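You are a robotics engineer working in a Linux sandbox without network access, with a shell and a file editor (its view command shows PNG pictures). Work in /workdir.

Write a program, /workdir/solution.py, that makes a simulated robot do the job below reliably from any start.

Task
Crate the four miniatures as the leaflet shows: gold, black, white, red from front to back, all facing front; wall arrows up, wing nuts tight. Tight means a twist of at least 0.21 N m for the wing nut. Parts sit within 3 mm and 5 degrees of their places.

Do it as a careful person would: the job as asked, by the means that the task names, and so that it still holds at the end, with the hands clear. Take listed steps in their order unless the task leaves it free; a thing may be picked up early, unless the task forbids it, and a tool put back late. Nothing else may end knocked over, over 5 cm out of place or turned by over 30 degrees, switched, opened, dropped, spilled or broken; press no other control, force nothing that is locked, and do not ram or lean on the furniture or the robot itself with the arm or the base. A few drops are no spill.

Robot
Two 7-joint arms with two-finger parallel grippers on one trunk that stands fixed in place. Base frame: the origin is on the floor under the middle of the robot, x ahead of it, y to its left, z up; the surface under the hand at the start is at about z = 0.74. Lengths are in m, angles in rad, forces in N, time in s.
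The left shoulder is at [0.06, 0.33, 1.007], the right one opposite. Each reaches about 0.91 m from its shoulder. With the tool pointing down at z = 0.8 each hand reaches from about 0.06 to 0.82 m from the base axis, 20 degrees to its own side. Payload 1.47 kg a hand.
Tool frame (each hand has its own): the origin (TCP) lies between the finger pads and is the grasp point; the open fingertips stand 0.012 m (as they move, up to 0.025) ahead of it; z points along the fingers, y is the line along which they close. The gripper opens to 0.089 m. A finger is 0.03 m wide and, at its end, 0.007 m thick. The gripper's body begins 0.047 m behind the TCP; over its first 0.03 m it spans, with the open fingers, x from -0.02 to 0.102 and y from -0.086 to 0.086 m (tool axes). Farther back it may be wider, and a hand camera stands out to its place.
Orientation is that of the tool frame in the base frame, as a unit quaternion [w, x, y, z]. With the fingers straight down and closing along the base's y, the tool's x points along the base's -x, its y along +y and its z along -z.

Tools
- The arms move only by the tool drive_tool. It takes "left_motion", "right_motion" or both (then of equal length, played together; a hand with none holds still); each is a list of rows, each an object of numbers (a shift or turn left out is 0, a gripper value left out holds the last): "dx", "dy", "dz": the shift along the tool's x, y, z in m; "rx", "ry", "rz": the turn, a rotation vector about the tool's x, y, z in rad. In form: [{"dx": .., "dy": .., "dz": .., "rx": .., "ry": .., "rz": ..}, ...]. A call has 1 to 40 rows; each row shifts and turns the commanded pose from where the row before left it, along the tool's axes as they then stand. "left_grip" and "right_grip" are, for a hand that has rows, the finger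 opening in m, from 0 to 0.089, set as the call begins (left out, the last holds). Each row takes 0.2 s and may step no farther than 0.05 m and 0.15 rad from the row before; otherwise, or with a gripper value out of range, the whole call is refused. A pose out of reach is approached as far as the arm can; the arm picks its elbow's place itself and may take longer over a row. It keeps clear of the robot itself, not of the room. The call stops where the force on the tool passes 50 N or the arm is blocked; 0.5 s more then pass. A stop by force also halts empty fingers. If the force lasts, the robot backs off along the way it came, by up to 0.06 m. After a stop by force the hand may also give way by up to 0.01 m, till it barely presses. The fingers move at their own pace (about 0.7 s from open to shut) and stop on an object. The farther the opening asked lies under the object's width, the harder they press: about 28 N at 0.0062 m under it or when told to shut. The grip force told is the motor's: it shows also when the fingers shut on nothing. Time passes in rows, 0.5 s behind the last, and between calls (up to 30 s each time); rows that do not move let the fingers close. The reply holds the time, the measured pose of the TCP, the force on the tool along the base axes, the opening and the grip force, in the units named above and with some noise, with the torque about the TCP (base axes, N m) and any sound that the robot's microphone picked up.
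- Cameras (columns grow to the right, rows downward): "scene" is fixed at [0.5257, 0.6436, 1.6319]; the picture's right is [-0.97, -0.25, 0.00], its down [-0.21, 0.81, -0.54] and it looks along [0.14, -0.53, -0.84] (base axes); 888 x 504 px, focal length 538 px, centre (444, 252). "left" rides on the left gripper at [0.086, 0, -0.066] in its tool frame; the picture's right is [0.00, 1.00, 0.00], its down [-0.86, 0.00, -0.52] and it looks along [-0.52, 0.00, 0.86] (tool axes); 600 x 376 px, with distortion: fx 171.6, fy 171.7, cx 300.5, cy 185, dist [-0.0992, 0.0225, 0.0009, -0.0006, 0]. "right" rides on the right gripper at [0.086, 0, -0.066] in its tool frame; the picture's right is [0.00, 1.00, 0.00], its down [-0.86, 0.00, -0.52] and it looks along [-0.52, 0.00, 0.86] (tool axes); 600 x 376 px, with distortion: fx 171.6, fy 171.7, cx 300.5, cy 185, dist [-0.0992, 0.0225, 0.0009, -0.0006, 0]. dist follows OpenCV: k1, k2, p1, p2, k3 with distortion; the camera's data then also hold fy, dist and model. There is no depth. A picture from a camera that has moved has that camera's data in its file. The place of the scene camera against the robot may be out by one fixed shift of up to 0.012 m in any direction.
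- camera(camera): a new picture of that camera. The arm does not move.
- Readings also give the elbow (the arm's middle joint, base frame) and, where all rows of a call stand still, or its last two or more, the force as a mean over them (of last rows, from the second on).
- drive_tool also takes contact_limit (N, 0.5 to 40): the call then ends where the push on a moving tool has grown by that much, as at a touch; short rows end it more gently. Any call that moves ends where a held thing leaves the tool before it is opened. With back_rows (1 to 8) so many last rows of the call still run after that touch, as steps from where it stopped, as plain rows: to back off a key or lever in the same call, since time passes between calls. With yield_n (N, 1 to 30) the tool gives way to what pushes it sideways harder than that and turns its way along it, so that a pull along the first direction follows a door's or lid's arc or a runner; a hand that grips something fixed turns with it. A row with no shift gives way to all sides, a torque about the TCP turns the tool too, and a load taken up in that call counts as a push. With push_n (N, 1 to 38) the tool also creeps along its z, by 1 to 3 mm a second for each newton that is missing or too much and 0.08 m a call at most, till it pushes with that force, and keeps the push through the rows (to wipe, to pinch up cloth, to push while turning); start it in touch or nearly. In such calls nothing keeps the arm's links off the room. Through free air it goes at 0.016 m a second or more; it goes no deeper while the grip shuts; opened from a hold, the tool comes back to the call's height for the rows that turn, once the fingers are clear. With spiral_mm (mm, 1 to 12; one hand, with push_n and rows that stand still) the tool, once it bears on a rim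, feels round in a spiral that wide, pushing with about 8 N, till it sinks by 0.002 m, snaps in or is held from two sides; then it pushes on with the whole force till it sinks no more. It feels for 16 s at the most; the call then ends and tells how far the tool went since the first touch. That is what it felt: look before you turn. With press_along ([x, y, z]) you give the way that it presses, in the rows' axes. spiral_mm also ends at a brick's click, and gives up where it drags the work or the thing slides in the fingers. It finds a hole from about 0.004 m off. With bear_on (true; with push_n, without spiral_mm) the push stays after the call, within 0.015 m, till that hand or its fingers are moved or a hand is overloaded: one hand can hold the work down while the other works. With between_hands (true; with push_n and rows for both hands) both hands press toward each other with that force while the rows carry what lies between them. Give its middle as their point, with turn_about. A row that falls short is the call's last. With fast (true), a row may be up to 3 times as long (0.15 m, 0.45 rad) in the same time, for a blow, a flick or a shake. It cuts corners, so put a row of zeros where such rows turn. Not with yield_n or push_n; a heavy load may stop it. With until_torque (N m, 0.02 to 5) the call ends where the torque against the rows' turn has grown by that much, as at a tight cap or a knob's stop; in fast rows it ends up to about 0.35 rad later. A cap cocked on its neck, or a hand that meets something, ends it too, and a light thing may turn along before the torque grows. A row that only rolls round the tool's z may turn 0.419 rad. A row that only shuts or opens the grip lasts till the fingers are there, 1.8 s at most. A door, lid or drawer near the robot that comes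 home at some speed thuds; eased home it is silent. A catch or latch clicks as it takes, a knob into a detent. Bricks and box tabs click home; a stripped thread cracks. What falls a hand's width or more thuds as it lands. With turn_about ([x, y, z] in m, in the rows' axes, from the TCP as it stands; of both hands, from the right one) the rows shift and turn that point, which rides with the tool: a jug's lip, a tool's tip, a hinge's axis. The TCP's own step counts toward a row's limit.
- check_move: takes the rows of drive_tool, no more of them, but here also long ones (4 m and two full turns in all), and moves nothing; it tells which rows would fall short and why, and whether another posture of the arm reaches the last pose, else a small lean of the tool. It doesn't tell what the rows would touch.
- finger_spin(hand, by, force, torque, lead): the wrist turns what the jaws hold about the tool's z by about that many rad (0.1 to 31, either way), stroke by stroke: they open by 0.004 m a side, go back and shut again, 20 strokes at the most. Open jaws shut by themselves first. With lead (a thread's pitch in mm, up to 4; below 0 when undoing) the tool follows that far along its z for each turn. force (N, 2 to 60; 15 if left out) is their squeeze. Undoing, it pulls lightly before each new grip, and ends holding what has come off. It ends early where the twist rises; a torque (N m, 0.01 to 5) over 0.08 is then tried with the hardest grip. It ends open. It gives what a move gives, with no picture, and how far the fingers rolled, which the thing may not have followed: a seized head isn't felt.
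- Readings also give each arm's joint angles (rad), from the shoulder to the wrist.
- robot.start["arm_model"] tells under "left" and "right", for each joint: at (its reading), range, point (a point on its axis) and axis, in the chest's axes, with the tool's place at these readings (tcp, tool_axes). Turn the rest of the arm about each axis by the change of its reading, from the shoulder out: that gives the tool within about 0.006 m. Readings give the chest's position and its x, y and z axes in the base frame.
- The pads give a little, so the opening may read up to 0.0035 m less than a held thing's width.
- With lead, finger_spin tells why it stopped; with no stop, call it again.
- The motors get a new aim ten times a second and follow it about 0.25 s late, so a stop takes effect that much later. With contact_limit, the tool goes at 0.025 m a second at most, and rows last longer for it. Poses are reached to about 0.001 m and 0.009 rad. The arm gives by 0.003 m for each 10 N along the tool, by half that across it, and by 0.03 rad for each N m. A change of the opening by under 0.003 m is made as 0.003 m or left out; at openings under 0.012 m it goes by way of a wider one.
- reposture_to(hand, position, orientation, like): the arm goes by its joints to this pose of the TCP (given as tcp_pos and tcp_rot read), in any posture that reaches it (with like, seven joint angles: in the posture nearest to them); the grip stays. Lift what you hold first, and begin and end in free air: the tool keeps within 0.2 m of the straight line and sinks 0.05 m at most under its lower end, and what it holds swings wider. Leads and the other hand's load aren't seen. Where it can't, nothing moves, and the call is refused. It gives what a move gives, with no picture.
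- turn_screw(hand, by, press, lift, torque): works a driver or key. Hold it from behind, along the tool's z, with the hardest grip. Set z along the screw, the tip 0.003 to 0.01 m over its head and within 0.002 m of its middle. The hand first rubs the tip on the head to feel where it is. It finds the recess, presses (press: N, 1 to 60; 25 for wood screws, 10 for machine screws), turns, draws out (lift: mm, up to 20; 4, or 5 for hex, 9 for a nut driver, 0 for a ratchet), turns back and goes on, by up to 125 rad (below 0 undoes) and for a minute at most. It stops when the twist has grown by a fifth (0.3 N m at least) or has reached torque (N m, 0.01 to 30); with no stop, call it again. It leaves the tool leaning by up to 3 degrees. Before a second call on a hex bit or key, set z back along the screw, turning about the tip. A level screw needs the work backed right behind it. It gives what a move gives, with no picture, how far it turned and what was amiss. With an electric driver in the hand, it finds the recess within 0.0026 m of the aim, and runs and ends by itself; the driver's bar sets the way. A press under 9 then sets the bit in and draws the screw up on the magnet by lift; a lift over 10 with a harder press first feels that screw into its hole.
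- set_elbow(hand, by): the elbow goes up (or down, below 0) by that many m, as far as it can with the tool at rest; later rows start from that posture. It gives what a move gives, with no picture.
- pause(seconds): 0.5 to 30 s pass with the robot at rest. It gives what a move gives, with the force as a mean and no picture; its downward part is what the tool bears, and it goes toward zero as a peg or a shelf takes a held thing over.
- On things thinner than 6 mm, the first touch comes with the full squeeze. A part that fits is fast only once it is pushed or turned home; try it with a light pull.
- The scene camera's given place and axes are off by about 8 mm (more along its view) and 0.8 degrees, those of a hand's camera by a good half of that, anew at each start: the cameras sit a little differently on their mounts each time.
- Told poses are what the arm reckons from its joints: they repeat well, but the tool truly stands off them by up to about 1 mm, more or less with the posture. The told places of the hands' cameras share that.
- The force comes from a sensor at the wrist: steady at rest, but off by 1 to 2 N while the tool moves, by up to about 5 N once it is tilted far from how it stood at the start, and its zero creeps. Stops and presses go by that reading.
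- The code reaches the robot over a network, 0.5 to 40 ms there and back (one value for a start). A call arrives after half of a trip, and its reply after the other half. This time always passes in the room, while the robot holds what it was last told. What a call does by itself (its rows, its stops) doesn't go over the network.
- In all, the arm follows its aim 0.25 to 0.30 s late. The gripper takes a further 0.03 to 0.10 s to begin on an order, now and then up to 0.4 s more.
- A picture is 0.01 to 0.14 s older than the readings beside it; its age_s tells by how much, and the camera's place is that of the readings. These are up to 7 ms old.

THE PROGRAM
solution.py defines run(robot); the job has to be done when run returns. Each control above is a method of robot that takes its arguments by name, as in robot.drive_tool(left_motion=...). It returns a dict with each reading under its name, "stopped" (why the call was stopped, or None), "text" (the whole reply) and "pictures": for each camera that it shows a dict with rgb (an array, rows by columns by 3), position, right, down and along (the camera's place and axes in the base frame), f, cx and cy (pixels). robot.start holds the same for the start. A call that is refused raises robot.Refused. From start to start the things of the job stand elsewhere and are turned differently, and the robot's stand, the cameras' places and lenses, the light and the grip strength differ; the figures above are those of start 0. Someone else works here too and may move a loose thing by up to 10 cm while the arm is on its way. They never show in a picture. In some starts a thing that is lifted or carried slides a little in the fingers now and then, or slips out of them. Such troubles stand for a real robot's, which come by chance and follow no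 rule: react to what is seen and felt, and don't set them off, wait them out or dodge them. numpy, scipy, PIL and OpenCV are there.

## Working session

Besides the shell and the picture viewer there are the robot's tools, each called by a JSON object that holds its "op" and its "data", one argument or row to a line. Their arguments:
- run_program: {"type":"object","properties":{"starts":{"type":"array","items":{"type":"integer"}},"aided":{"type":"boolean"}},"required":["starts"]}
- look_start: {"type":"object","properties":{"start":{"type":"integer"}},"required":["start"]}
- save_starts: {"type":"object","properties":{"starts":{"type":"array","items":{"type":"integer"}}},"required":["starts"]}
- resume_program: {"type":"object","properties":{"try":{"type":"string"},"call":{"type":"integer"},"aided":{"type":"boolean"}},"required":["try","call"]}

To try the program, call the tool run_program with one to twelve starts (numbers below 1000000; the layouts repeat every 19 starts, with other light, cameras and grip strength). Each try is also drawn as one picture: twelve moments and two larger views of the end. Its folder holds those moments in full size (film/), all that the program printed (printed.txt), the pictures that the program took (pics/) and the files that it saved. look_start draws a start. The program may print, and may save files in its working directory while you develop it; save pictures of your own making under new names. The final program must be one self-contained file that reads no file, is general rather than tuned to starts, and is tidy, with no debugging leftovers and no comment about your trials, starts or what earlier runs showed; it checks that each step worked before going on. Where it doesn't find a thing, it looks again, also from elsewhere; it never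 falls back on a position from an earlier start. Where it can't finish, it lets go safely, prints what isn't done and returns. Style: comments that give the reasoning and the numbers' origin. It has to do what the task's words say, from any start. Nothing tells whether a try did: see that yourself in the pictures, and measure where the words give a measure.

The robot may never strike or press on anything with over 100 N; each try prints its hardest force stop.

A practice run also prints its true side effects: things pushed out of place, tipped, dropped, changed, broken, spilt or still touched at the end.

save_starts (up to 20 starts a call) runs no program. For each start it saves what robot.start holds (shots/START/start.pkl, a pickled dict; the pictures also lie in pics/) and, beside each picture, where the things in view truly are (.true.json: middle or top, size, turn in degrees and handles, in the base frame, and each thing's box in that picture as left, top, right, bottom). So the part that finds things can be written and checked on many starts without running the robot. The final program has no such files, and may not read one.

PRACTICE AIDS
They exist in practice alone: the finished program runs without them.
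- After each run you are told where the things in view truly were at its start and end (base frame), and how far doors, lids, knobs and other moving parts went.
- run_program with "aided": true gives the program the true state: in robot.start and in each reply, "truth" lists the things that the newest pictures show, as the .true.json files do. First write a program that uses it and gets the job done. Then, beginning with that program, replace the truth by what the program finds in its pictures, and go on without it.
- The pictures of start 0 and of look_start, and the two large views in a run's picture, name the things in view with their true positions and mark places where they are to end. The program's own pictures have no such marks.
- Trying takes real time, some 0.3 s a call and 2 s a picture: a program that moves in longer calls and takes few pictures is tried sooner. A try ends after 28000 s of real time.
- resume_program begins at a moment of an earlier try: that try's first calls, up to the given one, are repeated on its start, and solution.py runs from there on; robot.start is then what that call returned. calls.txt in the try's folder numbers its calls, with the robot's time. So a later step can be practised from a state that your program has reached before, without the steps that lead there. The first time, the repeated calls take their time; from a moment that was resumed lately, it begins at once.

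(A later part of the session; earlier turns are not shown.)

```bash
cd /workdir && cat src/50_find.py src/55_locate.py
```

```text
# ------------------------------------------------------------------ finding things

# A colour is told by three logarithms against the mat's colour in the same camera, which takes
# out light and colour cast: green, red over green, blue over green.  Middle and spread of each:
COLOURS = {
    "mat": ((-0.05, 0.0, 0.0), (0.35, 0.05, 0.05)),
    "bench": ((-0.05, 0.43, -0.24), (0.25, 0.06, 0.06)),
    "wood": ((0.38, 0.34, -0.17), (0.22, 0.06, 0.06)),
    "black comb": ((-0.6, 0.21, 0.18), (0.3, 0.06, 0.06)),
    "blue comb": ((0.15, -0.19, 0.42), (0.45, 0.08, 0.09)),
    "batten": ((-0.4, 0.46, -0.03), (0.3, 0.08, 0.08)),
    "paper": ((0.7, 0.22, 0.08), (0.25, 0.06, 0.08)),
    "gold": ((0.2, 0.45, -0.8), (0.5, 0.12, 0.25)),
    "red": ((-0.4, 1.0, 0.09), (0.5, 0.3, 0.1)),
}


def features(view):
    red, green, blue = np.log((cv2.GaussianBlur(view.rgb, (0, 0), 0.7) + 3) / np.float32(view.mount.colour + 3)).transpose(2, 0, 1)
    return np.array([green, red - green, blue - green])


def likeness(view, *names):
    """For each pixel, how likely it has one of these colours rather than another."""
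    if view.likely is None:
        seen = features(view).transpose(1, 2, 0)
        scores = {name: np.exp(-0.5 * (((seen - np.float32(middle)) / np.float32(spread)) ** 2).sum(-1))
                  for name, (middle, spread) in COLOURS.items()}
        total = sum(scores.values()) + 0.003        # the rest is "none of them"
        view.likely = {name: score / total for name, score in scores.items()}
    return sum(view.likely[name] for name in names)


class Chart:
    """A level grid, in which several pictures are laid over each other.
    What the known things or the fingers cover is left out."""

    def __init__(self, frame, xs, ys, cell, views, known=()):
        self.frame, self.cell, self.views = frame, cell, views
        self.xs, self.ys = np.arange(*xs, cell), np.arange(*ys, cell)
        self.grid = np.stack(np.meshgrid(self.xs, self.ys, [0.0], indexing="ij"), -1)[:, :, 0]
        self.bare = [np.float32(~view.covered(known)) for view in views]

    def draw(self, layers, height):
        """The mean of each view's layers at that height, near views counting most, and where any shows it."""
        total, weights = 0.0, 1e-9
        for view, bare in zip(self.views, self.bare):
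            points = apply(inverse(view.camera) @ self.frame @ shift(z=height), self.grid)
            pixels = view.project(points)
            weight = view.inside(pixels) * view.colours(pixels, bare) / np.linalg.norm(points, axis=-1) ** 3
            total = total + weight * np.array([view.colours(pixels, np.float32(a)) for a in layers(view)])
            weights = weights + weight
        return *np.float32(total / weights), np.float32(weights > 1)

    def oddness(self, height):
        """How far each cell's colour is from its surroundings (0 to 1), and where it is shown.
        The board's rim and the wood's grain run along the chart's axes, so a median along
        one of them keeps these and loses only small things.  Shade counts little."""
        *layers, shown = self.draw(features, height)
        layers, distances = np.array(layers), []
        for axis in (1, 2):
            index = np.arange(layers.shape[axis])
            copies = [layers.take(index + round(k * 0.009 / self.cell), axis, mode="clip") for k in range(-4, 5)]
            distances.append((((layers - np.median(copies, axis=0)).T / (0.4, 0.07, 0.07)).T ** 2).sum(0))
        distance = np.min(distances, axis=0)
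        return np.float32(distance / (distance + 1)), shown

    def mean(self, values, shown, kernel, doubt=0.15):
        """The values' mean under the kernel; it shrinks where little of the kernel is shown."""
        kernel = np.float32(kernel / kernel.sum())
        total, count = (cv2.filter2D(a, -1, kernel, borderType=cv2.BORDER_CONSTANT) for a in (values * shown, shown))
        return total / (count * (1 - doubt) + doubt)

    def rectangles(self, inner, outer, shown, size, yaws, allowed, count, border=8 * MM):
        """The best places, as (score, pose), for a rectangle that is inner within and outer round it."""
        half = int((np.hypot(*size) / 2 + 1.5 * border) / self.cell) + 2
        x, y = np.mgrid[-half:half + 1, -half:half + 1] * self.cell
        scores = []
        for yaw in yaws:
            outside = np.maximum(np.abs(x * np.cos(yaw) + y * np.sin(yaw)) - size[0] / 2,
                                 np.abs(y * np.cos(yaw) - x * np.sin(yaw)) - size[1] / 2)
            scores.append(self.mean(inner, shown, outside < 0)
                          * self.mean(outer, shown, (outside > self.cell) & (outside < self.cell + border)))
        best, yaws, found = np.max(scores, axis=0) * allowed, yaws[np.argmax(scores, axis=0)], []
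        for _ in range(count):
            row, column = np.unravel_index(best.argmax(), best.shape)
            place = flat(self.xs[row], self.ys[column], 0, yaws[row, column])
            found.append((best[row, column], self.frame @ place))
            best[(np.abs(apply(inverse(place), self.grid)[..., :2]) < 0.8 * np.array(size)).all(-1)] = 0
        return found


def find_board(views, height):
    """The green mat with wood round it, somewhere ahead where both arms can work.  Colour cast moves
    red over green by less than the 0.4 that lies between the two, so this needs no reference colour."""
    def layers(view):
        redness = np.log((view.rgb[..., 0] + 3) / (view.rgb[..., 1] + 3))
        return redness < 0.06, redness > 0.15

    chart = Chart(shift(z=height), (0.05, 1.0), (-0.8, 0.8), 5 * MM, views)
    (score, place), = chart.rectangles(*chart.draw(layers, 0), 2 * MM * np.array(MAT), np.arange(-20, 21, 2) * DEG,
                                       np.abs(chart.ys) < 0.25, 1, 20 * MM)
    # Parts cover about half of the mat, so the board scores 0.35 to 0.5.
    return place if score > 0.25 else None


def mat_colour(views, board):
    spots = apply(board.pose, [(x * MM, y * MM, 0) for x in range(-150, 150, 10) for y in range(-410, 410, 10)])
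    seen = np.vstack([v.colours(p)[v.inside(p)] for v in views for p in [v.pixels(spots)]])
    return np.median(seen[(seen[:, 1] > 0.96 * seen[:, 0]) & (seen[:, 1] > seen[:, 2]) & (seen[:, 1] > 30)], axis=0)


GROUND = ("mat", "bench", "wood")
PAINT = {"black comb": ("black comb",), "blue comb": ("blue comb",), "batten": ("batten",),
         "lid": ("wood",), "crate": ("wood",), "wall": ("wood",)}
# The rolls about its length in which each kind of part can come to rest, in degrees.
RESTS = {"black comb": (0, 90, -90, 180), "blue comb": (0, 90, -90, 180), "batten": (0, 90),
         "lid": (0,), "crate": (0,), "nut": (0, 90)}


def resting(kind, roll):
    """A part's pose over the middle of the spot on which it rests, and its size as it lies."""
    rolled = turn(x=roll * DEG)
    corners = apply(rolled, SHAPES[kind].corners)
    low, high = corners.min(0), corners.max(0)
    return shift(*-(low + high)[:2] / 2, -low[2]) @ rolled, high - low


def nearest_views(views, point, count=3):
    showing = [v for v in views if v.inside(v.pixels(point), 25) and not v.covered([])[tuple(np.int32(v.pixels(point))[::-1])]]
    return sorted(showing, key=lambda v: np.linalg.norm(v.camera[:3, 3] - point))[:count]


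def agreement(thing, views, things):
    """How much of a part's outline has its colour, less what has it just outside."""
    inside, outside = [], []
    for view in views:
        body, bare = view.outline(thing), ~view.covered([t for t in things if t is not thing and t.kind != "board"])
        like = 1 - likeness(view, *GROUND) if thing.kind == "nut" else likeness(view, *PAINT[thing.kind])
        inside.append(like[body & bare])
        outside.append(like[view.outline(thing, grow=4) & ~view.outline(thing, grow=1) & bare])
    inside, outside = np.concatenate(inside), np.concatenate(outside)
    return inside.sum() / (len(inside) + 20) - outside.sum() / (len(outside) + 20)


def overhangs(thing, board):
    corners = apply(inverse(board.pose) @ thing.pose, thing.shape.corners)
    return (np.abs(corners[:, :2]) / MM - MAT).max() > BOARD_RIM


def slack_at_rest(thing, askew=False):
    """How far a fit may move a part that lies about.  On the board it lies level;
    over the board's edge it may be askew: rolled, or lying lower."""
    if thing.kind not in RESTS:     # in a rack it is held across, leans a little, and can slide along
        return np.array((0.01, 0.001, 0.0007, 0.01, 0.003, 0.005))
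    sunk, rolled = (0.004, 0.1) if askew else (0.0007, 0.005)
    upright = np.abs(thing.pose[2, :3]) > 0.7
    return np.r_[np.where(upright, sunk, 0.004), np.where(upright, 0.05, [rolled, rolled / 3, rolled / 3])]


def bed(thing, board):
    """A fit leaves a part up to 1 mm in or over the board; this lays it level on it.
    A nut's body lies on the board or on the bench; if it has rolled onto a wing, level jaws still take it."""
    if thing.kind == "nut":
        pose = inverse(board.pose) @ thing.pose
        (x, y, _), body = apply(pose, [(0, 0, 9 * MM), (0, 0, NUT_BODY / 2 * MM)])
        ground = -BOARD_THICK * MM * ((np.abs(body[:2]) / MM - MAT).max() > BOARD_RIM)
        roll, yaw = (0, yaw_of(pose)) if pose[2, 2] > 0.7 else (90, np.arctan2(pose[0, 2], -pose[1, 2]))
        thing.pose = board.pose @ flat(x, y, ground, yaw) @ resting("nut", roll)[0]
    elif not overhangs(thing, board):
        up = thing.pose[:3, :3].T @ board.pose[:3, 2]
        pose = thing.pose @ about_middle(thing, turn(*np.cross(np.round(up), up)))
        thing.pose = shift(z=-apply(inverse(board.pose) @ pose, thing.shape.corners)[:, 2].min()) @ pose


def settle(kind, place, views, board, things):
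    """Tries each way in which a part may lie at this place.  Returns the best as (score, thing)."""
    tries, odds = [], []
    for roll, spin in itertools.product(RESTS[kind], (0, 90) if kind in ("lid", "crate") else (0,)):
        thing = Thing(kind, place @ turn(z=spin * DEG) @ resting(kind, roll)[0])
        tries.append(thing)
        if overhangs(thing, board) and kind not in ("lid", "crate"):
            # With one side on the bench, 9 mm lower, it is rolled by about 20 degrees.
            tries += [Thing(kind, place @ shift(z=-6 * MM) @ resting(kind, roll + 18 * side)[0]) for side in SIDES]
        odds += [0.85 if roll else 1.0] * (len(tries) - len(odds))      # in doubt, it is right side up
    scores = [fit(views, [t], {t: slack_at_rest(t, overhangs(t, board))}, things, (7, 4, 2))[0][0]
              * agreement(t, views, things) * odd for t, odd in zip(tries, odds)]
    return max(scores), tries[np.argmax(scores)]


def search(kind, chart, board, things, allowed, count):
    """The likeliest parts of a kind in a chart, best first.  The colour gives places;
    the model's edges then tell the exact pose, and which side is up."""
    height = {"lid": LID_THICK, "crate": FLOOR}.get(kind, SHAPES[kind].bounds[1, 2] / MM * 0.7) * MM
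    inner, shown = chart.draw(lambda view: [likeness(view, *PAINT[kind])], height)
    places = chart.rectangles(inner, 1 - inner, shown, resting(kind, 0)[1][:2], np.arange(0, 180, 5) * DEG,
                              allowed, count + 1)
    found = []
    for score, place in places:
        if score > 0.15 and len(found) < count:
            # True parts score 0.3 to 0.85, patches of like colour up to 0.2.
            score, thing = settle(kind, place, nearest_views(chart.views, place[:3, 3], 4), board, things)
            found += [thing] * int(score > 0.25)
    return found


def settle_nut(place, views, board, things):
    """The nut near a place, as (score, thing).  It is bright metal that mirrors the mat, so it is told
    by being unlike its surroundings: each way it may lie is drawn as each camera would see it on the
    ground, and the best matches are fitted by their edges."""
    x, y, _ = apply(inverse(board.pose), place[:3, 3])
    outside = max(abs(x) / MM - MAT[0], abs(y) / MM - MAT[1]) - BOARD_RIM
    ground = board.pose @ shift(x, y, -np.clip(outside / 2, 0, BOARD_THICK) * MM)
    maps = []
    for view in views:
        odd, shown = Chart(ground, (-0.05, 0.0505), (-0.05, 0.0505), MM, [view], things).oddness(0)
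        maps.append((odd - 0.45) * shown)

    def match(pose):
        """The score for each shift by up to 12 mm."""
        total = 0
        for view, odd in zip(views, maps):
            eye, mask = apply(inverse(ground), view.camera[:3, 3]), np.zeros((77, 77), np.uint8)
            for solid in SHAPES["nut"].solids:
                rays = apply(pose, solid.corners) - eye
                cells = (eye - rays * eye[2] / rays[:, 2:])[:, 1::-1] / MM + 38
                cv2.fillConvexPoly(mask, cv2.convexHull(np.int32(cells * 16)), 1, shift=4)
            total = total + cv2.matchTemplate(odd, np.float32(mask), cv2.TM_CCORR)
        return total / len(views)

    tries = []
    for roll, yaws in ((0, range(0, 180, 15)), (90, range(0, 360, 15))):
        rest, matches = resting("nut", roll)[0], []
        for yaw in yaws:
            scores = match(turn(z=yaw * DEG) @ rest)
            row, column = np.unravel_index(scores.argmax(), scores.shape)
            matches.append((scores.max(), flat((row - 12) * MM, (column - 12) * MM, 0, yaw * DEG) @ rest))
        for _, pose in sorted(matches, key=lambda m: -m[0])[:2]:
            nut = Thing("nut", ground @ pose)
            slack = slack_at_rest(nut, overhangs(nut, board)) * [0.5, 0.5, 0.5, 3, 3, 3]
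            slack[3:] = slack[3:].clip(0.1 if roll else 0, None)        # lying, it rocks on its round body
            (support, _), = fit(views, [nut], {nut: slack}, things, (3, 2, 2))
            cover = match(inverse(ground) @ nut.pose)[12, 12]
            tries.append((support ** 2 * max(cover, 0) ** 0.5 / 10, nut))
    return max(tries, key=lambda t: t[0])


def search_nuts(chart, board, things, allowed, count):
    odd, shown = chart.oddness(4 * MM)
    cells = apply(chart.frame @ shift(z=6 * MM), chart.grid).reshape(-1, 3)
    bare = np.all([t.shape.clearance(apply(inverse(t.pose), cells), 0.01) > 5 * MM for t in things], axis=0).reshape(odd.shape)
    found = []
    for score, place in chart.rectangles(odd, 1 - odd, shown * bare, (0.02, 0.02), np.zeros(1), allowed & bare, count + 5):
        views = nearest_views(chart.views, place[:3, 3])
        if score > 0.25 and views and all(gap(place, nut.pose)[0] > 0.018 for _, nut in found):
            found.append(settle_nut(place, views, board, things + [nut for score, nut in found if score > 0.2]))
    return sorted(found, key=lambda f: -f[0])


def bench_edges(views, board):
    """Where the bench ends in front of the board and on its right, there at the room's wall (board's frame)."""
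    chart = Chart(board.pose, (-0.4, 0.15), (-0.9, 0.4), 4 * MM, views)
    wood, shown = chart.draw(lambda view: [likeness(view, "bench", "wood")], -BOARD_THICK * MM)
    edges = []
    for axis, (places, across) in enumerate(((chart.xs, chart.ys), (chart.ys, chart.xs))):
        beside = np.abs(across) < MAT[1 - axis] * MM
        seen, wooden = (a.compress(beside, 1 - axis).sum(1 - axis) for a in (shown, wood * shown))
        ended = (wooden < 0.25 * seen) & (places < -(MAT[axis] + BOARD_RIM + 20) * MM)
        edges.append(places[ended].max(initial=places[0]))
    return edges


def face_colour(thing, views, things, xs, ys, zs, normal):
    """The median colour features of a patch (mm) on a part's face, or None if no picture shows it."""
    spots, seen = np.array(list(itertools.product(xs, ys, zs))) * MM, np.zeros((0, 3))
    for view in views:
        pose = view.to_camera(thing)
        points = apply(pose, spots)
        pixels = view.project(points)
        # At a glancing angle the patch would be only a few pixels deep.
        facing = -points @ pose[:3, :3] @ normal / (points ** 2).sum(1) > 1.2
        good = facing & view.inside(pixels) & ~view.hidden(points, [t for t in things if t is not thing])
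        if good.any():
            seen = np.vstack([seen, view.colours(pixels[good], features(view).transpose(1, 2, 0))])
    return np.median(seen, axis=0) if len(seen) >= len(spots) / 2 else None


def name_frames(frames, views, things):
    """Gives the miniatures their colours by rank, as the black one's sheen makes it look grey:
    gold has the least blue, red the most red, and black is the darker of the rest."""
    seen = {frame: face_colour(frame, nearest_views(views, frame.middle, 4), things,
                               range(-55, 56, 10), (-2, 0, 2), (FRAME_HEIGHT,), (0, 0, 1)) for frame in frames}
    if any(colour is None for colour in seen.values()):
        return False
    for name, feature, pick in (("gold", 2, min), ("red", 1, max), ("black", 0, min), ("white", 0, max)):
        frame = pick(seen, key=lambda frame: seen[frame][feature])
        frame.colour = name
        del seen[frame]
    return True


def faces_forward(frame, views, things):
    """Whether the picture is on the model's -y side, or None if neither side shows.
    Red over blue is about -0.25 in a picture's sky, and 0.75 on the brown back."""
    votes = []
    for side in SIDES:
        seen = face_colour(frame, views, things, range(-40, 41, 10), (5 * side,), (56, 62, 68), (0, side, 0))
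        if seen is not None:
            votes.append(side * (seen[1] - seen[2] - 0.42))
    note('  facing', frame.colour, np.array(votes))
    return sum(votes) > 0 if votes else None


def arrows_up(wall, views, things):
    """The arrows stand on a red bar 35 mm over the wall's lower edge; the same spot under the upper edge is bare.
    None if they don't show."""
    for side in SIDES:
        low, high = (face_colour(wall, views, things, (-4, 0, 4), (2.5 * side,), zs, (0, side, 0))
                     for zs in ((34, 35, 36), (76, 77, 78)))
        if low is not None and high is not None and abs(low[1] - high[1]) > 0.08:
            note('  arrows %.2f' % (low[1] - high[1]))
            return low[1] > high[1]
    return None


def rack_places(kind, board):
    y = FRAME_RACK_Y if kind == "miniature" else WALL_RACK_Y
    return [board.pose @ flat(x * MM, y * MM, 0, -np.pi / 2) for x in RACK_X]


# ------------------------------------------------------------------ finding a part that has fallen

class Sketch:
    """The straight edges in a picture that no known thing accounts for."""

    def __init__(self, view, things):
        self.view, self.eye = view, view.camera[:3, 3]
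        red, green, blue = np.log(cv2.resize(view.rgb, None, fx=2, fy=2) + 20).transpose(2, 0, 1)
        layers = (100 * (green - 3), 128 + 200 * (red - green), 128 + 200 * (blue - green))
        found = [cv2.createLineSegmentDetector(scale=0.5).detect(np.uint8(a.clip(0, 255)))[0] for a in layers]
        ends = np.vstack([f.reshape(-1, 2, 2) for f in found if f is not None] + [np.zeros((0, 2, 2))]) / 2 - 0.25
        known = self.drawing([view.project(apply(view.to_camera(t), t.shape.points[k, None] + [[-2 * MM], [2 * MM]] * t.shape.along[k, None]))
                              for t in things for k in [view.edge_points(t, things)]], 1)
        known[view.covered([])] = -1
        ends = ends[np.linalg.norm(ends[:, 1] - ends[:, 0], axis=1) > 7]
        samples = np.linspace(ends[:, 0], ends[:, 1], 8, axis=1)
        ends = ends[self.shows(known, samples, (ends[:, 1] - ends[:, 0])[:, None]).mean(1) < 0.6]
        self.marks = self.drawing([ends], 3)
        ends = ends[np.argsort(-np.linalg.norm(ends[:, 1] - ends[:, 0], axis=1))[:400]]
        flat_ends = cv2.undistortPoints(((ends - view.centre) / view.focal).reshape(-1, 1, 2), np.eye(3), view.lens)
        self.rays = np.c_[flat_ends[:, 0], np.ones(2 * len(ends))].reshape(-1, 2, 3) @ view.camera[:3, :3].T

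    @staticmethod
    def sector(directions):
        return np.int32(np.arctan2(directions[..., 1], directions[..., 0]) % np.pi * 16 / np.pi) % 16

    def drawing(self, groups, width):
        """A picture of lines in which each bit of a pixel stands for one of 16 directions."""
        ends, marks = np.vstack(groups), np.zeros(self.view.rgb.shape[:2], np.int32)
        sectors = self.sector(ends[:, 1] - ends[:, 0])
        for sector in range(16):
            layer = np.zeros(marks.shape, np.uint8)
            cv2.polylines(layer, np.int32(ends[(sectors - sector + 1) % 16 < 3] * 16), False, 1, width + 1, shift=4)
            marks |= np.int32(layer) << sector
        return marks

    def shows(self, marks, pixels, directions):
        columns, rows = np.moveaxis(np.int32(pixels + 0.5).clip(0, np.array(marks.shape[::-1]) - 1), -1, 0)
        return (marks[rows, columns] >> self.sector(directions) & 1) * self.view.inside(pixels, 0)

    def supports(self, starts, ends):
        """For edges in the base frame, the share of their length that lies on a line of the sketch."""
        pixels = self.view.pixels(np.linspace(starts, ends, 7, axis=-2))
        return self.shows(self.marks, (pixels[..., 1:, :] + pixels[..., :-1, :]) / 2, np.diff(pixels, axis=-2)).mean(-1)


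def stray_edges(sketches, low, high, count=150):
    """Edges in space, within a box, that several sketches show.  Each line of one picture is cut with the planes
    that the lines of another span with its eye; of these cuts, the one that all pictures agree on best is kept."""
    edges, scores = [], []
    for sketch in sketches:
        planes = [(unit(np.cross(s.rays[:, 0], s.rays[:, 1])), s.eye) for s in sketches if s is not sketch]
        normals, away = np.vstack([n for n, _ in planes]), np.concatenate([n @ (eye - sketch.eye) for n, eye in planes])
        for rays in sketch.rays:
            cuts = sketch.eye + (away[:, None] / (normals @ rays.T + 1e-12))[..., None] * rays
            lengths = np.linalg.norm(cuts[:, 1] - cuts[:, 0], axis=1)
            # Planes that meet at under 9 degrees leave the depth open.
            good = (((cuts > low) & (cuts < high)).all((1, 2)) & (lengths > 0.02) & (lengths < 0.19)
                    & (np.abs(normals @ unit(np.cross(*rays))) < np.cos(9 * DEG)))
            if good.any():
                support = sum(s.supports(cuts[good, 0], cuts[good, 1]) for s in sketches)
                edges.append(cuts[good][support.argmax()])
                scores.append((support.max() - 1.8) * lengths[good][support.argmax()] ** 0.5)
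    found = []
    for k in np.argsort(scores)[::-1]:
        if scores[k] > 0 and all(min(np.abs(edges[k] - e).max(), np.abs(edges[k] - e[::-1]).max()) > 4 * MM for e in found):
            found.append(edges[k])
    return found[:count]


def bulk(kind):
    """The middle and size of the block that makes up most of a part."""
    low, high = (SHAPES[kind].low[0], SHAPES[kind].high[0]) if kind == "lid" else SHAPES[kind].bounds
    return (low + high) / 2, high - low


def blocks_along(edge, size):
    """Poses of a block's middle such that one of its long edges starts at an end of this edge."""
    poses, rolls = [], np.arange(0, 360, 5)[:, None] * DEG
    for (start, end), axis, side in itertools.product((edge, edge[::-1]), range(3), SIDES):
        if size[axis] > max(0.08, np.linalg.norm(end - start) - 0.01):
            along = unit(end - start)
            level = unit(np.cross(along, (0.01, 0.01, 1)))
            across = np.cos(rolls) * level + np.sin(rolls) * np.cross(along, level)
            axes = np.roll(np.stack([along + 0 * across, across, np.cross(along, across)], -1), axis, -1)
            pose = np.tile(np.eye(4), (len(rolls), 1, 1))
            pose[:, :3, :3], pose[:, :3, 3] = axes, start + axes @ (size / 2 * np.roll((1, 1, side), axis))
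            poses.append(pose)
    return poses


def block_scores(poses, size, sketches):
    """The length of each block's visible edges that the sketches show."""
    scores = np.zeros(len(poses))
    for sketch in sketches:
        eye = np.einsum("nk,nkj->nj", sketch.eye - poses[:, :3, 3], poses[:, :3, :3])
        for axis, signs in itertools.product(range(3), CORNERS):
            if size[axis] > 0.02:
                middle = np.roll((0, *signs), axis) * size / 2
                shown = (eye * np.sign(middle) > size / 2).any(1)
                ends = [poses[shown, :3, :3] @ (middle + side * size * np.eye(3)[axis] / 2) + poses[shown, :3, 3] for side in SIDES]
                scores[shown] += size[axis] * sketch.supports(*ends) ** 2
    return scores


def likenesses(kind, pose):
    """The poses in which a part fills nearly the same block as it does in this one."""
    middle, size = bulk(kind)
    turns = [t for t in Rotation.create_group("O") if np.abs(np.abs(t.apply(size)) - size).max() < 7 * MM]
    return [pose @ shift(*middle) @ turn(*t.as_rotvec()) @ shift(*-middle) for t in turns]


TUMBLED = (0.005, 0.005, 0.005, 0.06, 0.06, 0.06)


def locate(kind, views, things, near):
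    """A part in any pose within 0.25 m of a point, or None.  Each stray edge is taken for one of its own,
    the part is turned about that edge, and the best matches are fitted."""
    sketches, (middle, size) = [Sketch(view, things) for view in views], bulk(kind)
    ground = min(t.extent[0][2] for t in things) - 4 * MM
    edges = stray_edges(sketches, np.r_[near[:2] - 0.25, ground], np.r_[near[:2] + 0.25, ground + 0.33])
    poses = np.vstack([p for edge in edges for p in blocks_along(edge, size)] + [np.zeros((0, 4, 4))])
    poses = poses[poses[:, 2, 3] - np.abs(poses[:, 2, :3]) @ size / 2 > ground]
    scores, tries = block_scores(poses, size, sketches), []

    def judge(pose, reaches):
        part = Thing(kind, pose)
        (support, count), = fit(views, [part], {part: TUMBLED}, things, reaches)
        sunk = max(0, -min(t.distance(apply(part.pose, part.shape.skin)) for t in things) - 3 * MM)
        return support * count / (count + 100) - 20 * sunk, part

    for _ in range(min(len(poses), 12)):
        best = poses[scores.argmax()]
        tries.append(judge(best @ shift(*-middle), (6, 3, 2)))
        note('     try %.2f %.2f' % (scores.max(), tries[-1][0]), tries[-1][1].middle * 1000, tries[-1][1].pose[2, :3])
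        alike = np.abs(np.abs(best[:3, :3].T @ poses[:, :3, :3]) @ size - size).max(1) < 0.02
        scores[alike & (np.linalg.norm(poses[:, :3, 3] - best[:3, 3], axis=1) < 0.012)] = 0
    tries = [judge(pose, (4, 3, 2)) for _, part in sorted(tries, key=lambda t: -t[0])[:2] for pose in likenesses(kind, part.pose)]
    score, part = max(tries, key=lambda t: t[0], default=(0, None))
    note('   located %.2f' % score, part and (part.middle * 1000, part.pose[2, :3]))
    return part if score > 0.45 else None
```

```bash
cd /workdir && cat src/60_plan.py
```

```text
# ------------------------------------------------------------------ planning

# The tool in the part's frame; the shut jaws may stand closer than the width by the give.  A part that has
# to be scooped up is first raised in stages: each is the tool's pose and opening, in the frame in which it lay.
Hold = collections.namedtuple("Hold", "pose width give cost stages", defaults=[()])
Way = collections.namedtuple("Way", "poses angles opening cost")  # from a grasp up into free air
Move = collections.namedtuple("Move", "arm hold source lift goal target")

# Where the fingers take each kind of part, in mm: its width, the heights of the fingertips over
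# its underside, and the places along it; best first.  Tips stay 1.5 mm or more over what it rests on.
GRIPS = {
    "black comb": (26, (9, 13), (0, 32, -32)),
    "blue comb": (26, (16.5,), (0, 32, -32)),
    "miniature": (13, (72, 78), (0, 25, -25)),
    "wall": (5, (95,), (0, 25, -25)),
    "lid": (20, (8,), (0, 20, -20)),
    "batten": (18, (2.5,), (0, 30, -30, 62, -62)),
    "nut": (2.5, (NUT_BODY + 2, NUT_BODY + 3.5), (0,)),
}
# Set on its edge and tipped by this many degrees, a long part falls onto its next side: that is about 10 more
# than brings its middle over the edge, and leaves the lower finger clear of the mat.
TIPPED = {"black comb": 55, "blue comb": 56, "batten": 45}
PINCH = 20.0        # holds that cost this much leave it open how the part sits in the fingers
FINGER = 15.0       # half a finger's width, mm


def hold_at(rest, tips, yaw, lean, width, give, cost):
    """The hold on a part that lies in this pose, with the middle of the fingertips' edge at this point (mm)."""
    tool = pointing_down(np.array(tips) * MM, yaw, lean * DEG) @ shift(z=-tip_reach(width * MM))
    return Hold(inverse(rest) @ tool, width * MM, give * MM, cost)


@functools.lru_cache(maxsize=None)
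def holds(kind):
    """The ways to hold a part, best first.  A lean along the part brings far and near places into reach."""
    width, heights, places = GRIPS[kind]
    found, give = [], 14 if "comb" in kind else 2       # foam gives by about 9 mm
    for yaw, lean, height, along in itertools.product((0, np.pi), range(-40, 70, 10), heights, places):
        # With a lean, one corner of the tip is the lowest; it keeps that height.
        if kind != "nut" or lean == 0:
            found.append(hold_at(np.eye(4), (along, 0, height + FINGER * abs(np.sin(lean * DEG))), yaw, lean, width, give,
                                 (lean / 20) ** 2 + abs(along) / 12 + heights.index(height) - lean / 400))
    if kind == "nut":
        # Lying, with only its wing tips in the pads' corners, it can be stood up.
        rest = resting(kind, 90)[0]
        found += [hold_at(rest, (0, -17, 1.5), yaw * DEG, 0, 32, give, 6) for yaw in (90, -90)]
        # Where the board's edge or a neighbour forbids that, any pinch will do to lay it elsewhere.
        for yaw, aside in itertools.product(np.arange(12) * np.pi / 6, (0, 6, -6, 11, -11)):
            found.append(hold_at(rest, (aside * np.cos(yaw), aside * np.sin(yaw), 1.5), yaw, 0, 32, 30,
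                                 PINCH + abs(aside) / 6 + abs(np.cos(yaw)) + abs(np.sin(2 * yaw))))
    elif kind in TIPPED:
        # On its side or upside down, a long part is taken by its top, 7 to 9 mm deep.
        for roll, yaw, lean, along in itertools.product(RESTS[kind][1:], (0, np.pi), (0, 20, -20, 40), (0, 32, -32)):
            rest, (_, width, height) = resting(kind, roll)
            tips = 0.63 * height / MM + FINGER * abs(np.sin(lean * DEG)) / 2
            found.append(hold_at(rest, (along, 0, tips), yaw, lean, width / MM, give, 6 + (lean / 20) ** 2 + abs(along) / 12))
    return sorted(found, key=lambda hold: hold.cost)


def standing(kind, quarters):
    """A plate's pose as it stands on one of its edges, turned by so many quarter turns in its own plane."""
    middle, size = bulk(kind)
    return shift(z=size[2 * (1 - quarters % 2)] / 2) @ turn(y=quarters * np.pi / 2) @ shift(*-middle)


def scoop_stages(kind, quarters, hold, side, slant, reach):
    """One finger slants down past the edge of a lying plate, by this reach, and raises that edge about
    the opposite one until the plate lies along the pads.  The other finger follows close over it."""
    rest, (_, size) = standing(kind, quarters), bulk(kind)
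    edge, pivot = shift(0, side * hold.width / 2, size[2 * (1 - quarters % 2)]), shift(0, side * hold.width / 2, 0)
    tool, stages = rest @ hold.pose, []
    # How far the tips' middle and their deeper corner lie over the edge in the final hold.
    depth = edge[2, 3] - apply(tool, (0, 0, tip_reach(hold.width)))[2]
    corner = depth + FINGER * MM * abs(tool[2, 0])
    for share in (0, 0.25, 0.5, 0.75, 1):
        left, short = slant * (1 - share), (corner - reach) * (1 - share ** 2)
        opening = max((hold.width + (corner - short) * np.sin(left)) / np.cos(left) + (7 - 3 * share) * MM, 0.0125)
        opened = shift(0, -side * ((opening - hold.width) / 2 - 1.5 * MM), short) @ tool @ shift(
            z=tip_reach(hold.width) - tip_reach(opening))
        stages.append((inverse(rest) @ pivot @ turn(x=side * slant * share) @ inverse(pivot)
                       @ edge @ turn(x=side * left) @ inverse(edge) @ opened, opening))
    return stages + [(inverse(rest) @ pivot @ turn(x=side * slant) @ inverse(pivot) @ tool, 0.0)]


@functools.lru_cache(maxsize=None)
def plate_holds(kind):
    """Holds all round a miniature or a wall that has fallen, best first."""
    width, size, found = GRIPS[kind][0], bulk(kind)[1] / MM, []
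    for quarters, yaw, lean, share in itertools.product(range(4), (0, np.pi), (0, 20, -20, 40, -40, 60, -60), (0, 0.5, -0.5, 1, -1)):
        length, height = size[[2, 0] if quarters % 2 else [0, 2]]
        for depth in (18, 11):
            tips = (share * (length / 2 - FINGER), 0, height - depth + FINGER * abs(np.sin(lean * DEG)) * (depth > 15))
            hold = hold_at(standing(kind, quarters), tips, yaw, lean, width, 2, (lean / 30) ** 2 + abs(share) + (18 - depth) / 5)
            found.append(hold)
            for side, slant, reach in itertools.product(SIDES, (30, 45, 60), (14, 9, 6)) if depth > 15 and abs(lean) < 30 else ():
                found.append(hold._replace(cost=hold.cost + 2 + slant / 30 + abs(lean) / 15 + 25 / reach,
                                           stages=scoop_stages(kind, quarters, hold, side, slant * DEG, reach * MM)))
    return sorted(found, key=lambda hold: hold.cost)


class Room:
    """What is known to stand where, and ways for the arms through it."""

    ROOMY = 0.025       # kept on swings, whose exact path the robot chooses
    CLOSE = 0.0008      # kept by the fingers on straight moves

    def __init__(self, arms):
        self.arms, self.things, self.fixtures = arms, [], []
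        self.failures = []      # tool poses at which a grasp has failed
        arms[0].other, arms[1].other = arms[::-1]

    def furnish(self, board, front, right):
        """The bench, the wall on its right, the shelves (from 1.45 m) and the leaflet.  That stands anywhere
        behind the board and leans back by more than 30 degrees, so a wedge along the board is kept free."""
        back, top = MAT[0] + BOARD_RIM + 5, (1.45 - board.pose[2, 3]) / MM
        solids = (box((front / MM, 900), (-900, 900), (-60, -BOARD_THICK), drawn=False),
                  box((-1200, 900), (right / MM - 100, right / MM), (-300, 900), drawn=False),
                  box((-900, 900), (-900, 900), (top, top + 100), drawn=False),
                  slab(((back, -BOARD_THICK), (back + 190, 300), (900, 300), (900, -BOARD_THICK)), (-300, 700), drawn=False))
        self.fixtures = [Thing("fixture", board.pose, Shape([solid])) for solid in solids]

    def near(self, low, high, skip):
        """The standing things whose bounds reach into a box."""
        return [t for t in self.things + self.fixtures if t.hand is None and t not in skip
                and (t.extent[0] < high).all() and (t.extent[1] > low).all()]

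    def clearance(self, movers, skip=(), far=ROOMY):
        """How near the (shape, pose) pairs come to anything, up to far."""
        for shape, pose in movers:
            skin = apply(pose, shape.skin)
            for thing in self.near(skin.min(0) - far, skin.max(0) + far, skip):
                far = min(far, thing.shape.clearance(apply(inverse(thing.pose), skin), far).min(),
                          shape.clearance(apply(inverse(pose) @ thing.pose, thing.shape.skin), far).min())
                if far <= 0:
                    return far
        return far

    def link_clearance(self, arm, angles, theirs):
        """How near an arm's links come to the room and to the balls round the other arm."""
        balls, least = arm.linkage.bulges(angles), self.ROOMY
        for thing in self.near(balls[:, :3].min(0) - 0.1, balls[:, :3].max(0) + 0.1, ()):
            least = min(least, (thing.shape.clearance(apply(inverse(thing.pose), balls[:, :3])) - balls[:, 3]).min())
        mine = arm.hull(angles)
        return min(least, (np.linalg.norm(mine[:, None, :3] - theirs[:, :3], axis=2) - mine[:, 3:] - theirs[:, 3]).min())

    def posture(self, arm, tool, near=None):
        """Joint angles for a tool pose with the links clear and the other arm parked, or None.
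        Folded back farther than 1.2 rad at the shoulder, the robot refuses to swing."""
        angles = arm.linkage.solve(tool, near)
        clear = angles is not None and angles[1] > -1.2 and self.link_clearance(arm, angles, arm.other.parked_hull) > 0.012
        return angles if clear else None

    def way(self, arm, part, tool, carried, openings, slide_in):
        """The way by which a hand comes to this pose, with the first of the openings that fits, or None.
        carried is the part's pose on the tool on the way back, if it is to come along.  The hand comes
        straight down, or slides in along itself for the last 40 mm."""
        angles = self.posture(arm, tool)
        if angles is None:
            return None
        back = -tool[:3, 2] if slide_in else np.array([0, 0, 1.0])
        for cost, opening in enumerate(openings):
            gripper = gripper_shape(opening)
            if all(self.clearance([(gripper, shift(*z * back) @ tool)], [part], 0.003) > self.CLOSE for z in (0, 0.015)):
                break
        else:
            return None
        # Better an arm on its own side, with the wrist's roll far from its stops, and a pose that hasn't failed.
        cost = 0.4 * cost + 15 * max(-tool[1, 3] * arm.side - 0.12, 0) + 0.3 * max(abs(angles[6]) - 2.4, 0)
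        cost += 3 * sum(np.abs((tool - failed)[:3] * (1, 1, 1, 20)).max() < 0.25 for failed in self.failures)
        if part.kind == "nut" and tool[2, 3] > 0.85:        # on its stud, it will be turned clockwise
            cost += max(-arm.linkage.wrist_up * angles[6], 0)
        poses, free, inward = [tool], None, unit((arm.linkage.shoulder - tool[:3, 3]) * (1, 1, 0))
        while len(poses) < 20:
            # Straight up while that is in reach; then, once the part is free, up and toward the shoulder.
            up = 0.02 * (back if len(poses) < 3 else np.array([0, 0, 1.0]))
            for aside, step in enumerate([up, 0.02 * inward + (0, 0, 0.01)][:1 + (up[2] == 0.02)]):
                tool = shift(*step) @ poses[-1]
                movers = [(gripper, tool)] + ([] if carried is None else [(part.shape, tool @ carried)])
                higher = self.posture(arm, tool, angles)
                if higher is not None and self.clearance(movers[:1 + aside], [part], 0.005) > (0.004 if aside else self.CLOSE):
                    cost += 0.15 * aside
                    break
            else:
                return free
            poses, angles = poses + [tool], higher
            if tool[2, 3] - poses[0][2, 3] > 0.075 and self.clearance(movers, [part]) >= self.ROOMY:
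                free = Way(poses, angles, opening, cost)
                low = np.vstack([apply(at, shape.corners) for shape, at in movers]).min(0)
                if not self.near(np.r_[tool[:2, 3] - 0.13, low[2] - self.ROOMY], tool[:3, 3] + 0.13, [part] + self.fixtures):
                    break
        return free

    def way_to(self, arm, part, pose, hold):
        """The way by which an arm lifts a part from this pose (or brings it there), or None."""
        # Under 12 mm the fingers would go by way of a wider opening.
        openings = np.maximum(hold.width + np.array([0.014, 0.009, 0.005]), 0.013)
        tool = pose @ hold.pose
        return self.way(arm, part, tool, inverse(hold.pose), openings, abs(tool[2, 1]) > 0.3 and pose is part.pose)

    def ways_from(self, arm, part, pose, hold):
        """The way down to a part and the way up with it, or None.  They differ if it is scooped up."""
        if not hold.stages:
            way = self.way_to(arm, part, pose, hold)
            return way and (way, way)
        (first, opening), (last, _) = hold.stages[0], hold.stages[-1]
        source = self.way(arm, part, pose @ first, None, [opening], True)
        for tool, opening in hold.stages[1:] if source else ():
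            if self.posture(arm, pose @ tool) is None or self.clearance([(gripper_shape(opening), pose @ tool)], [part], 0.003) < self.CLOSE:
                return None
        raised = pose @ last @ inverse(hold.pose)
        if source and self.clearance([(part.shape, shift(z=0.02) @ raised)], [part], 0.003) > 0:
            lift = self.way(arm, part, pose @ last, inverse(hold.pose), [hold.width], False)
            return lift and (source, lift)
        return None

    def best_move(self, part, pose, goals, choices=None):
        """The cheapest way for one arm to take a part from this pose to one of the goals, or None."""
        best, least = None, np.inf
        for hold in choices or [hold for hold in holds(part.kind) if hold.cost < PINCH]:
            if hold.cost >= least:
                break
            for arm in self.arms:
                reached = [goal for goal in goals if arm.linkage.may_reach(goal @ hold.pose)]
                tool = pose @ (hold.stages[0][0] if hold.stages else hold.pose)
                ways = reached and arm.linkage.may_reach(tool) and self.ways_from(arm, part, pose, hold)
                for goal in reached if ways else ():
                    target = self.way_to(arm, part, goal, hold)
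                    if target:
                        move = Move(arm, hold, *ways, goal, target)
                        cost = hold.cost + move.source.cost + target.cost + 0.1 * np.abs(move.lift.angles - target.angles).max()
                        if cost < least and self.joins(part, move):
                            best, least = move, cost
                        if len(goals) > 4:
                            break
            least -= 0.05 if best else 0        # a fair move ends the search soon
        return best

    def joins(self, part, move):
        """Whether there are routes to the one way, and with the part from there to the other."""
        arm, empty = move.arm, [(gripper_shape(move.source.opening), np.eye(4))]
        loaded = empty + [(part.shape, inverse(move.hold.pose))]
        return (self.route(arm, arm.park, move.source.angles, empty, arm.other.parked_hull)
                and self.route(arm, move.lift.angles, move.target.angles, loaded, arm.other.parked_hull, [part]))

    def route(self, arm, start, goal, carried, theirs, skip=()):
        """Postures that lead from start to goal with room all round, or None.  carried lists the
        (shape, pose) pairs on the tool.  Raising the shoulder gives the detours."""
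        def room(angles):
            tool = arm.linkage.forward(angles)[0]
            return min(self.clearance([(shape, tool @ pose) for shape, pose in carried], skip),
                       self.link_clearance(arm, angles, theirs) + 0.008)

        def free(a, b):
            count = int(np.abs((b - a) * (12, 12, 8, 10, 6, 6, 4)).max()) + 1
            return all(room(a + (b - a) * (k + 1) / count) > needed for k in range(count))

        needed, raised = min(0.018, 0.8 * room(start), 0.8 * room(goal)), -np.eye(7)[1]
        options = [[]] + [vias for up in (0.15, -0.1, 0.3, 0.5) for vias in (
            [(start + goal) / 2 + up * raised], [start + up * raised], [goal + up * raised],
            [start + up * raised, goal + up * raised])] + [[arm.park], [start + 0.3 * raised, arm.park, goal + 0.3 * raised]]
        for vias in options:
            if all(via[1] > -1.25 for via in vias) and all(map(free, [start] + vias, vias + [goal])):
                return vias + [goal]
        return None

    def camera_posture(self, arm, point, distance, yaw):
        """A posture from which the camera looks down at a point, about as asked; or None."""
        for farther, aside, lean in itertools.product((1, 1.15, 1.35), (0, 25, -25, 55, -55), (20, 5, 35, -10, 50)):
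            tool = pointing_down((0, 0, 0), yaw + aside * DEG, lean * DEG)
            camera = tool @ TOLD_MOUNT
            tool[:3, 3] = point - camera[:3, 3] - farther * distance * camera[:3, 2]
            angles = self.posture(arm, tool)
            # Close by its own shoulder the arm can't swing on.
            if angles is not None and abs(angles[0]) < 1.5 and self.clearance([(gripper_shape(arm.opening), tool)]) >= self.ROOMY:
                return angles
        return None

    def watch_postures(self, arm, point, theirs):
        """Postures, nearest first, from which the camera sees a point from the front corner on the arm's own
        side.  The hand stands upright enough to fit in there; the point lies toward the wide picture's side."""
        for distance, bearing, mirror in itertools.product((0.17, 0.2, 0.24, 0.28, 0.33), (50, 65, 35, 80), SIDES):
            yaw = np.pi - arm.side * bearing * DEG
            away = turn(z=yaw)[:3, 0]
            tool = turn(*30 * DEG * np.cross((0, 0, 1), away)) @ pointing_down((0, 0, 0), yaw + mirror * np.pi / 2, 20 * DEG)
            tool[:3, 3] = point + distance * (away + (0, 0, 0.55)) - (tool @ TOLD_MOUNT)[:3, 3]
            angles = self.posture(arm, tool)
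            if (angles is not None and self.link_clearance(arm, angles, theirs) > 0.02
                    and self.clearance([(gripper_shape(arm.opening), tool)]) >= self.ROOMY):
                yield angles
```

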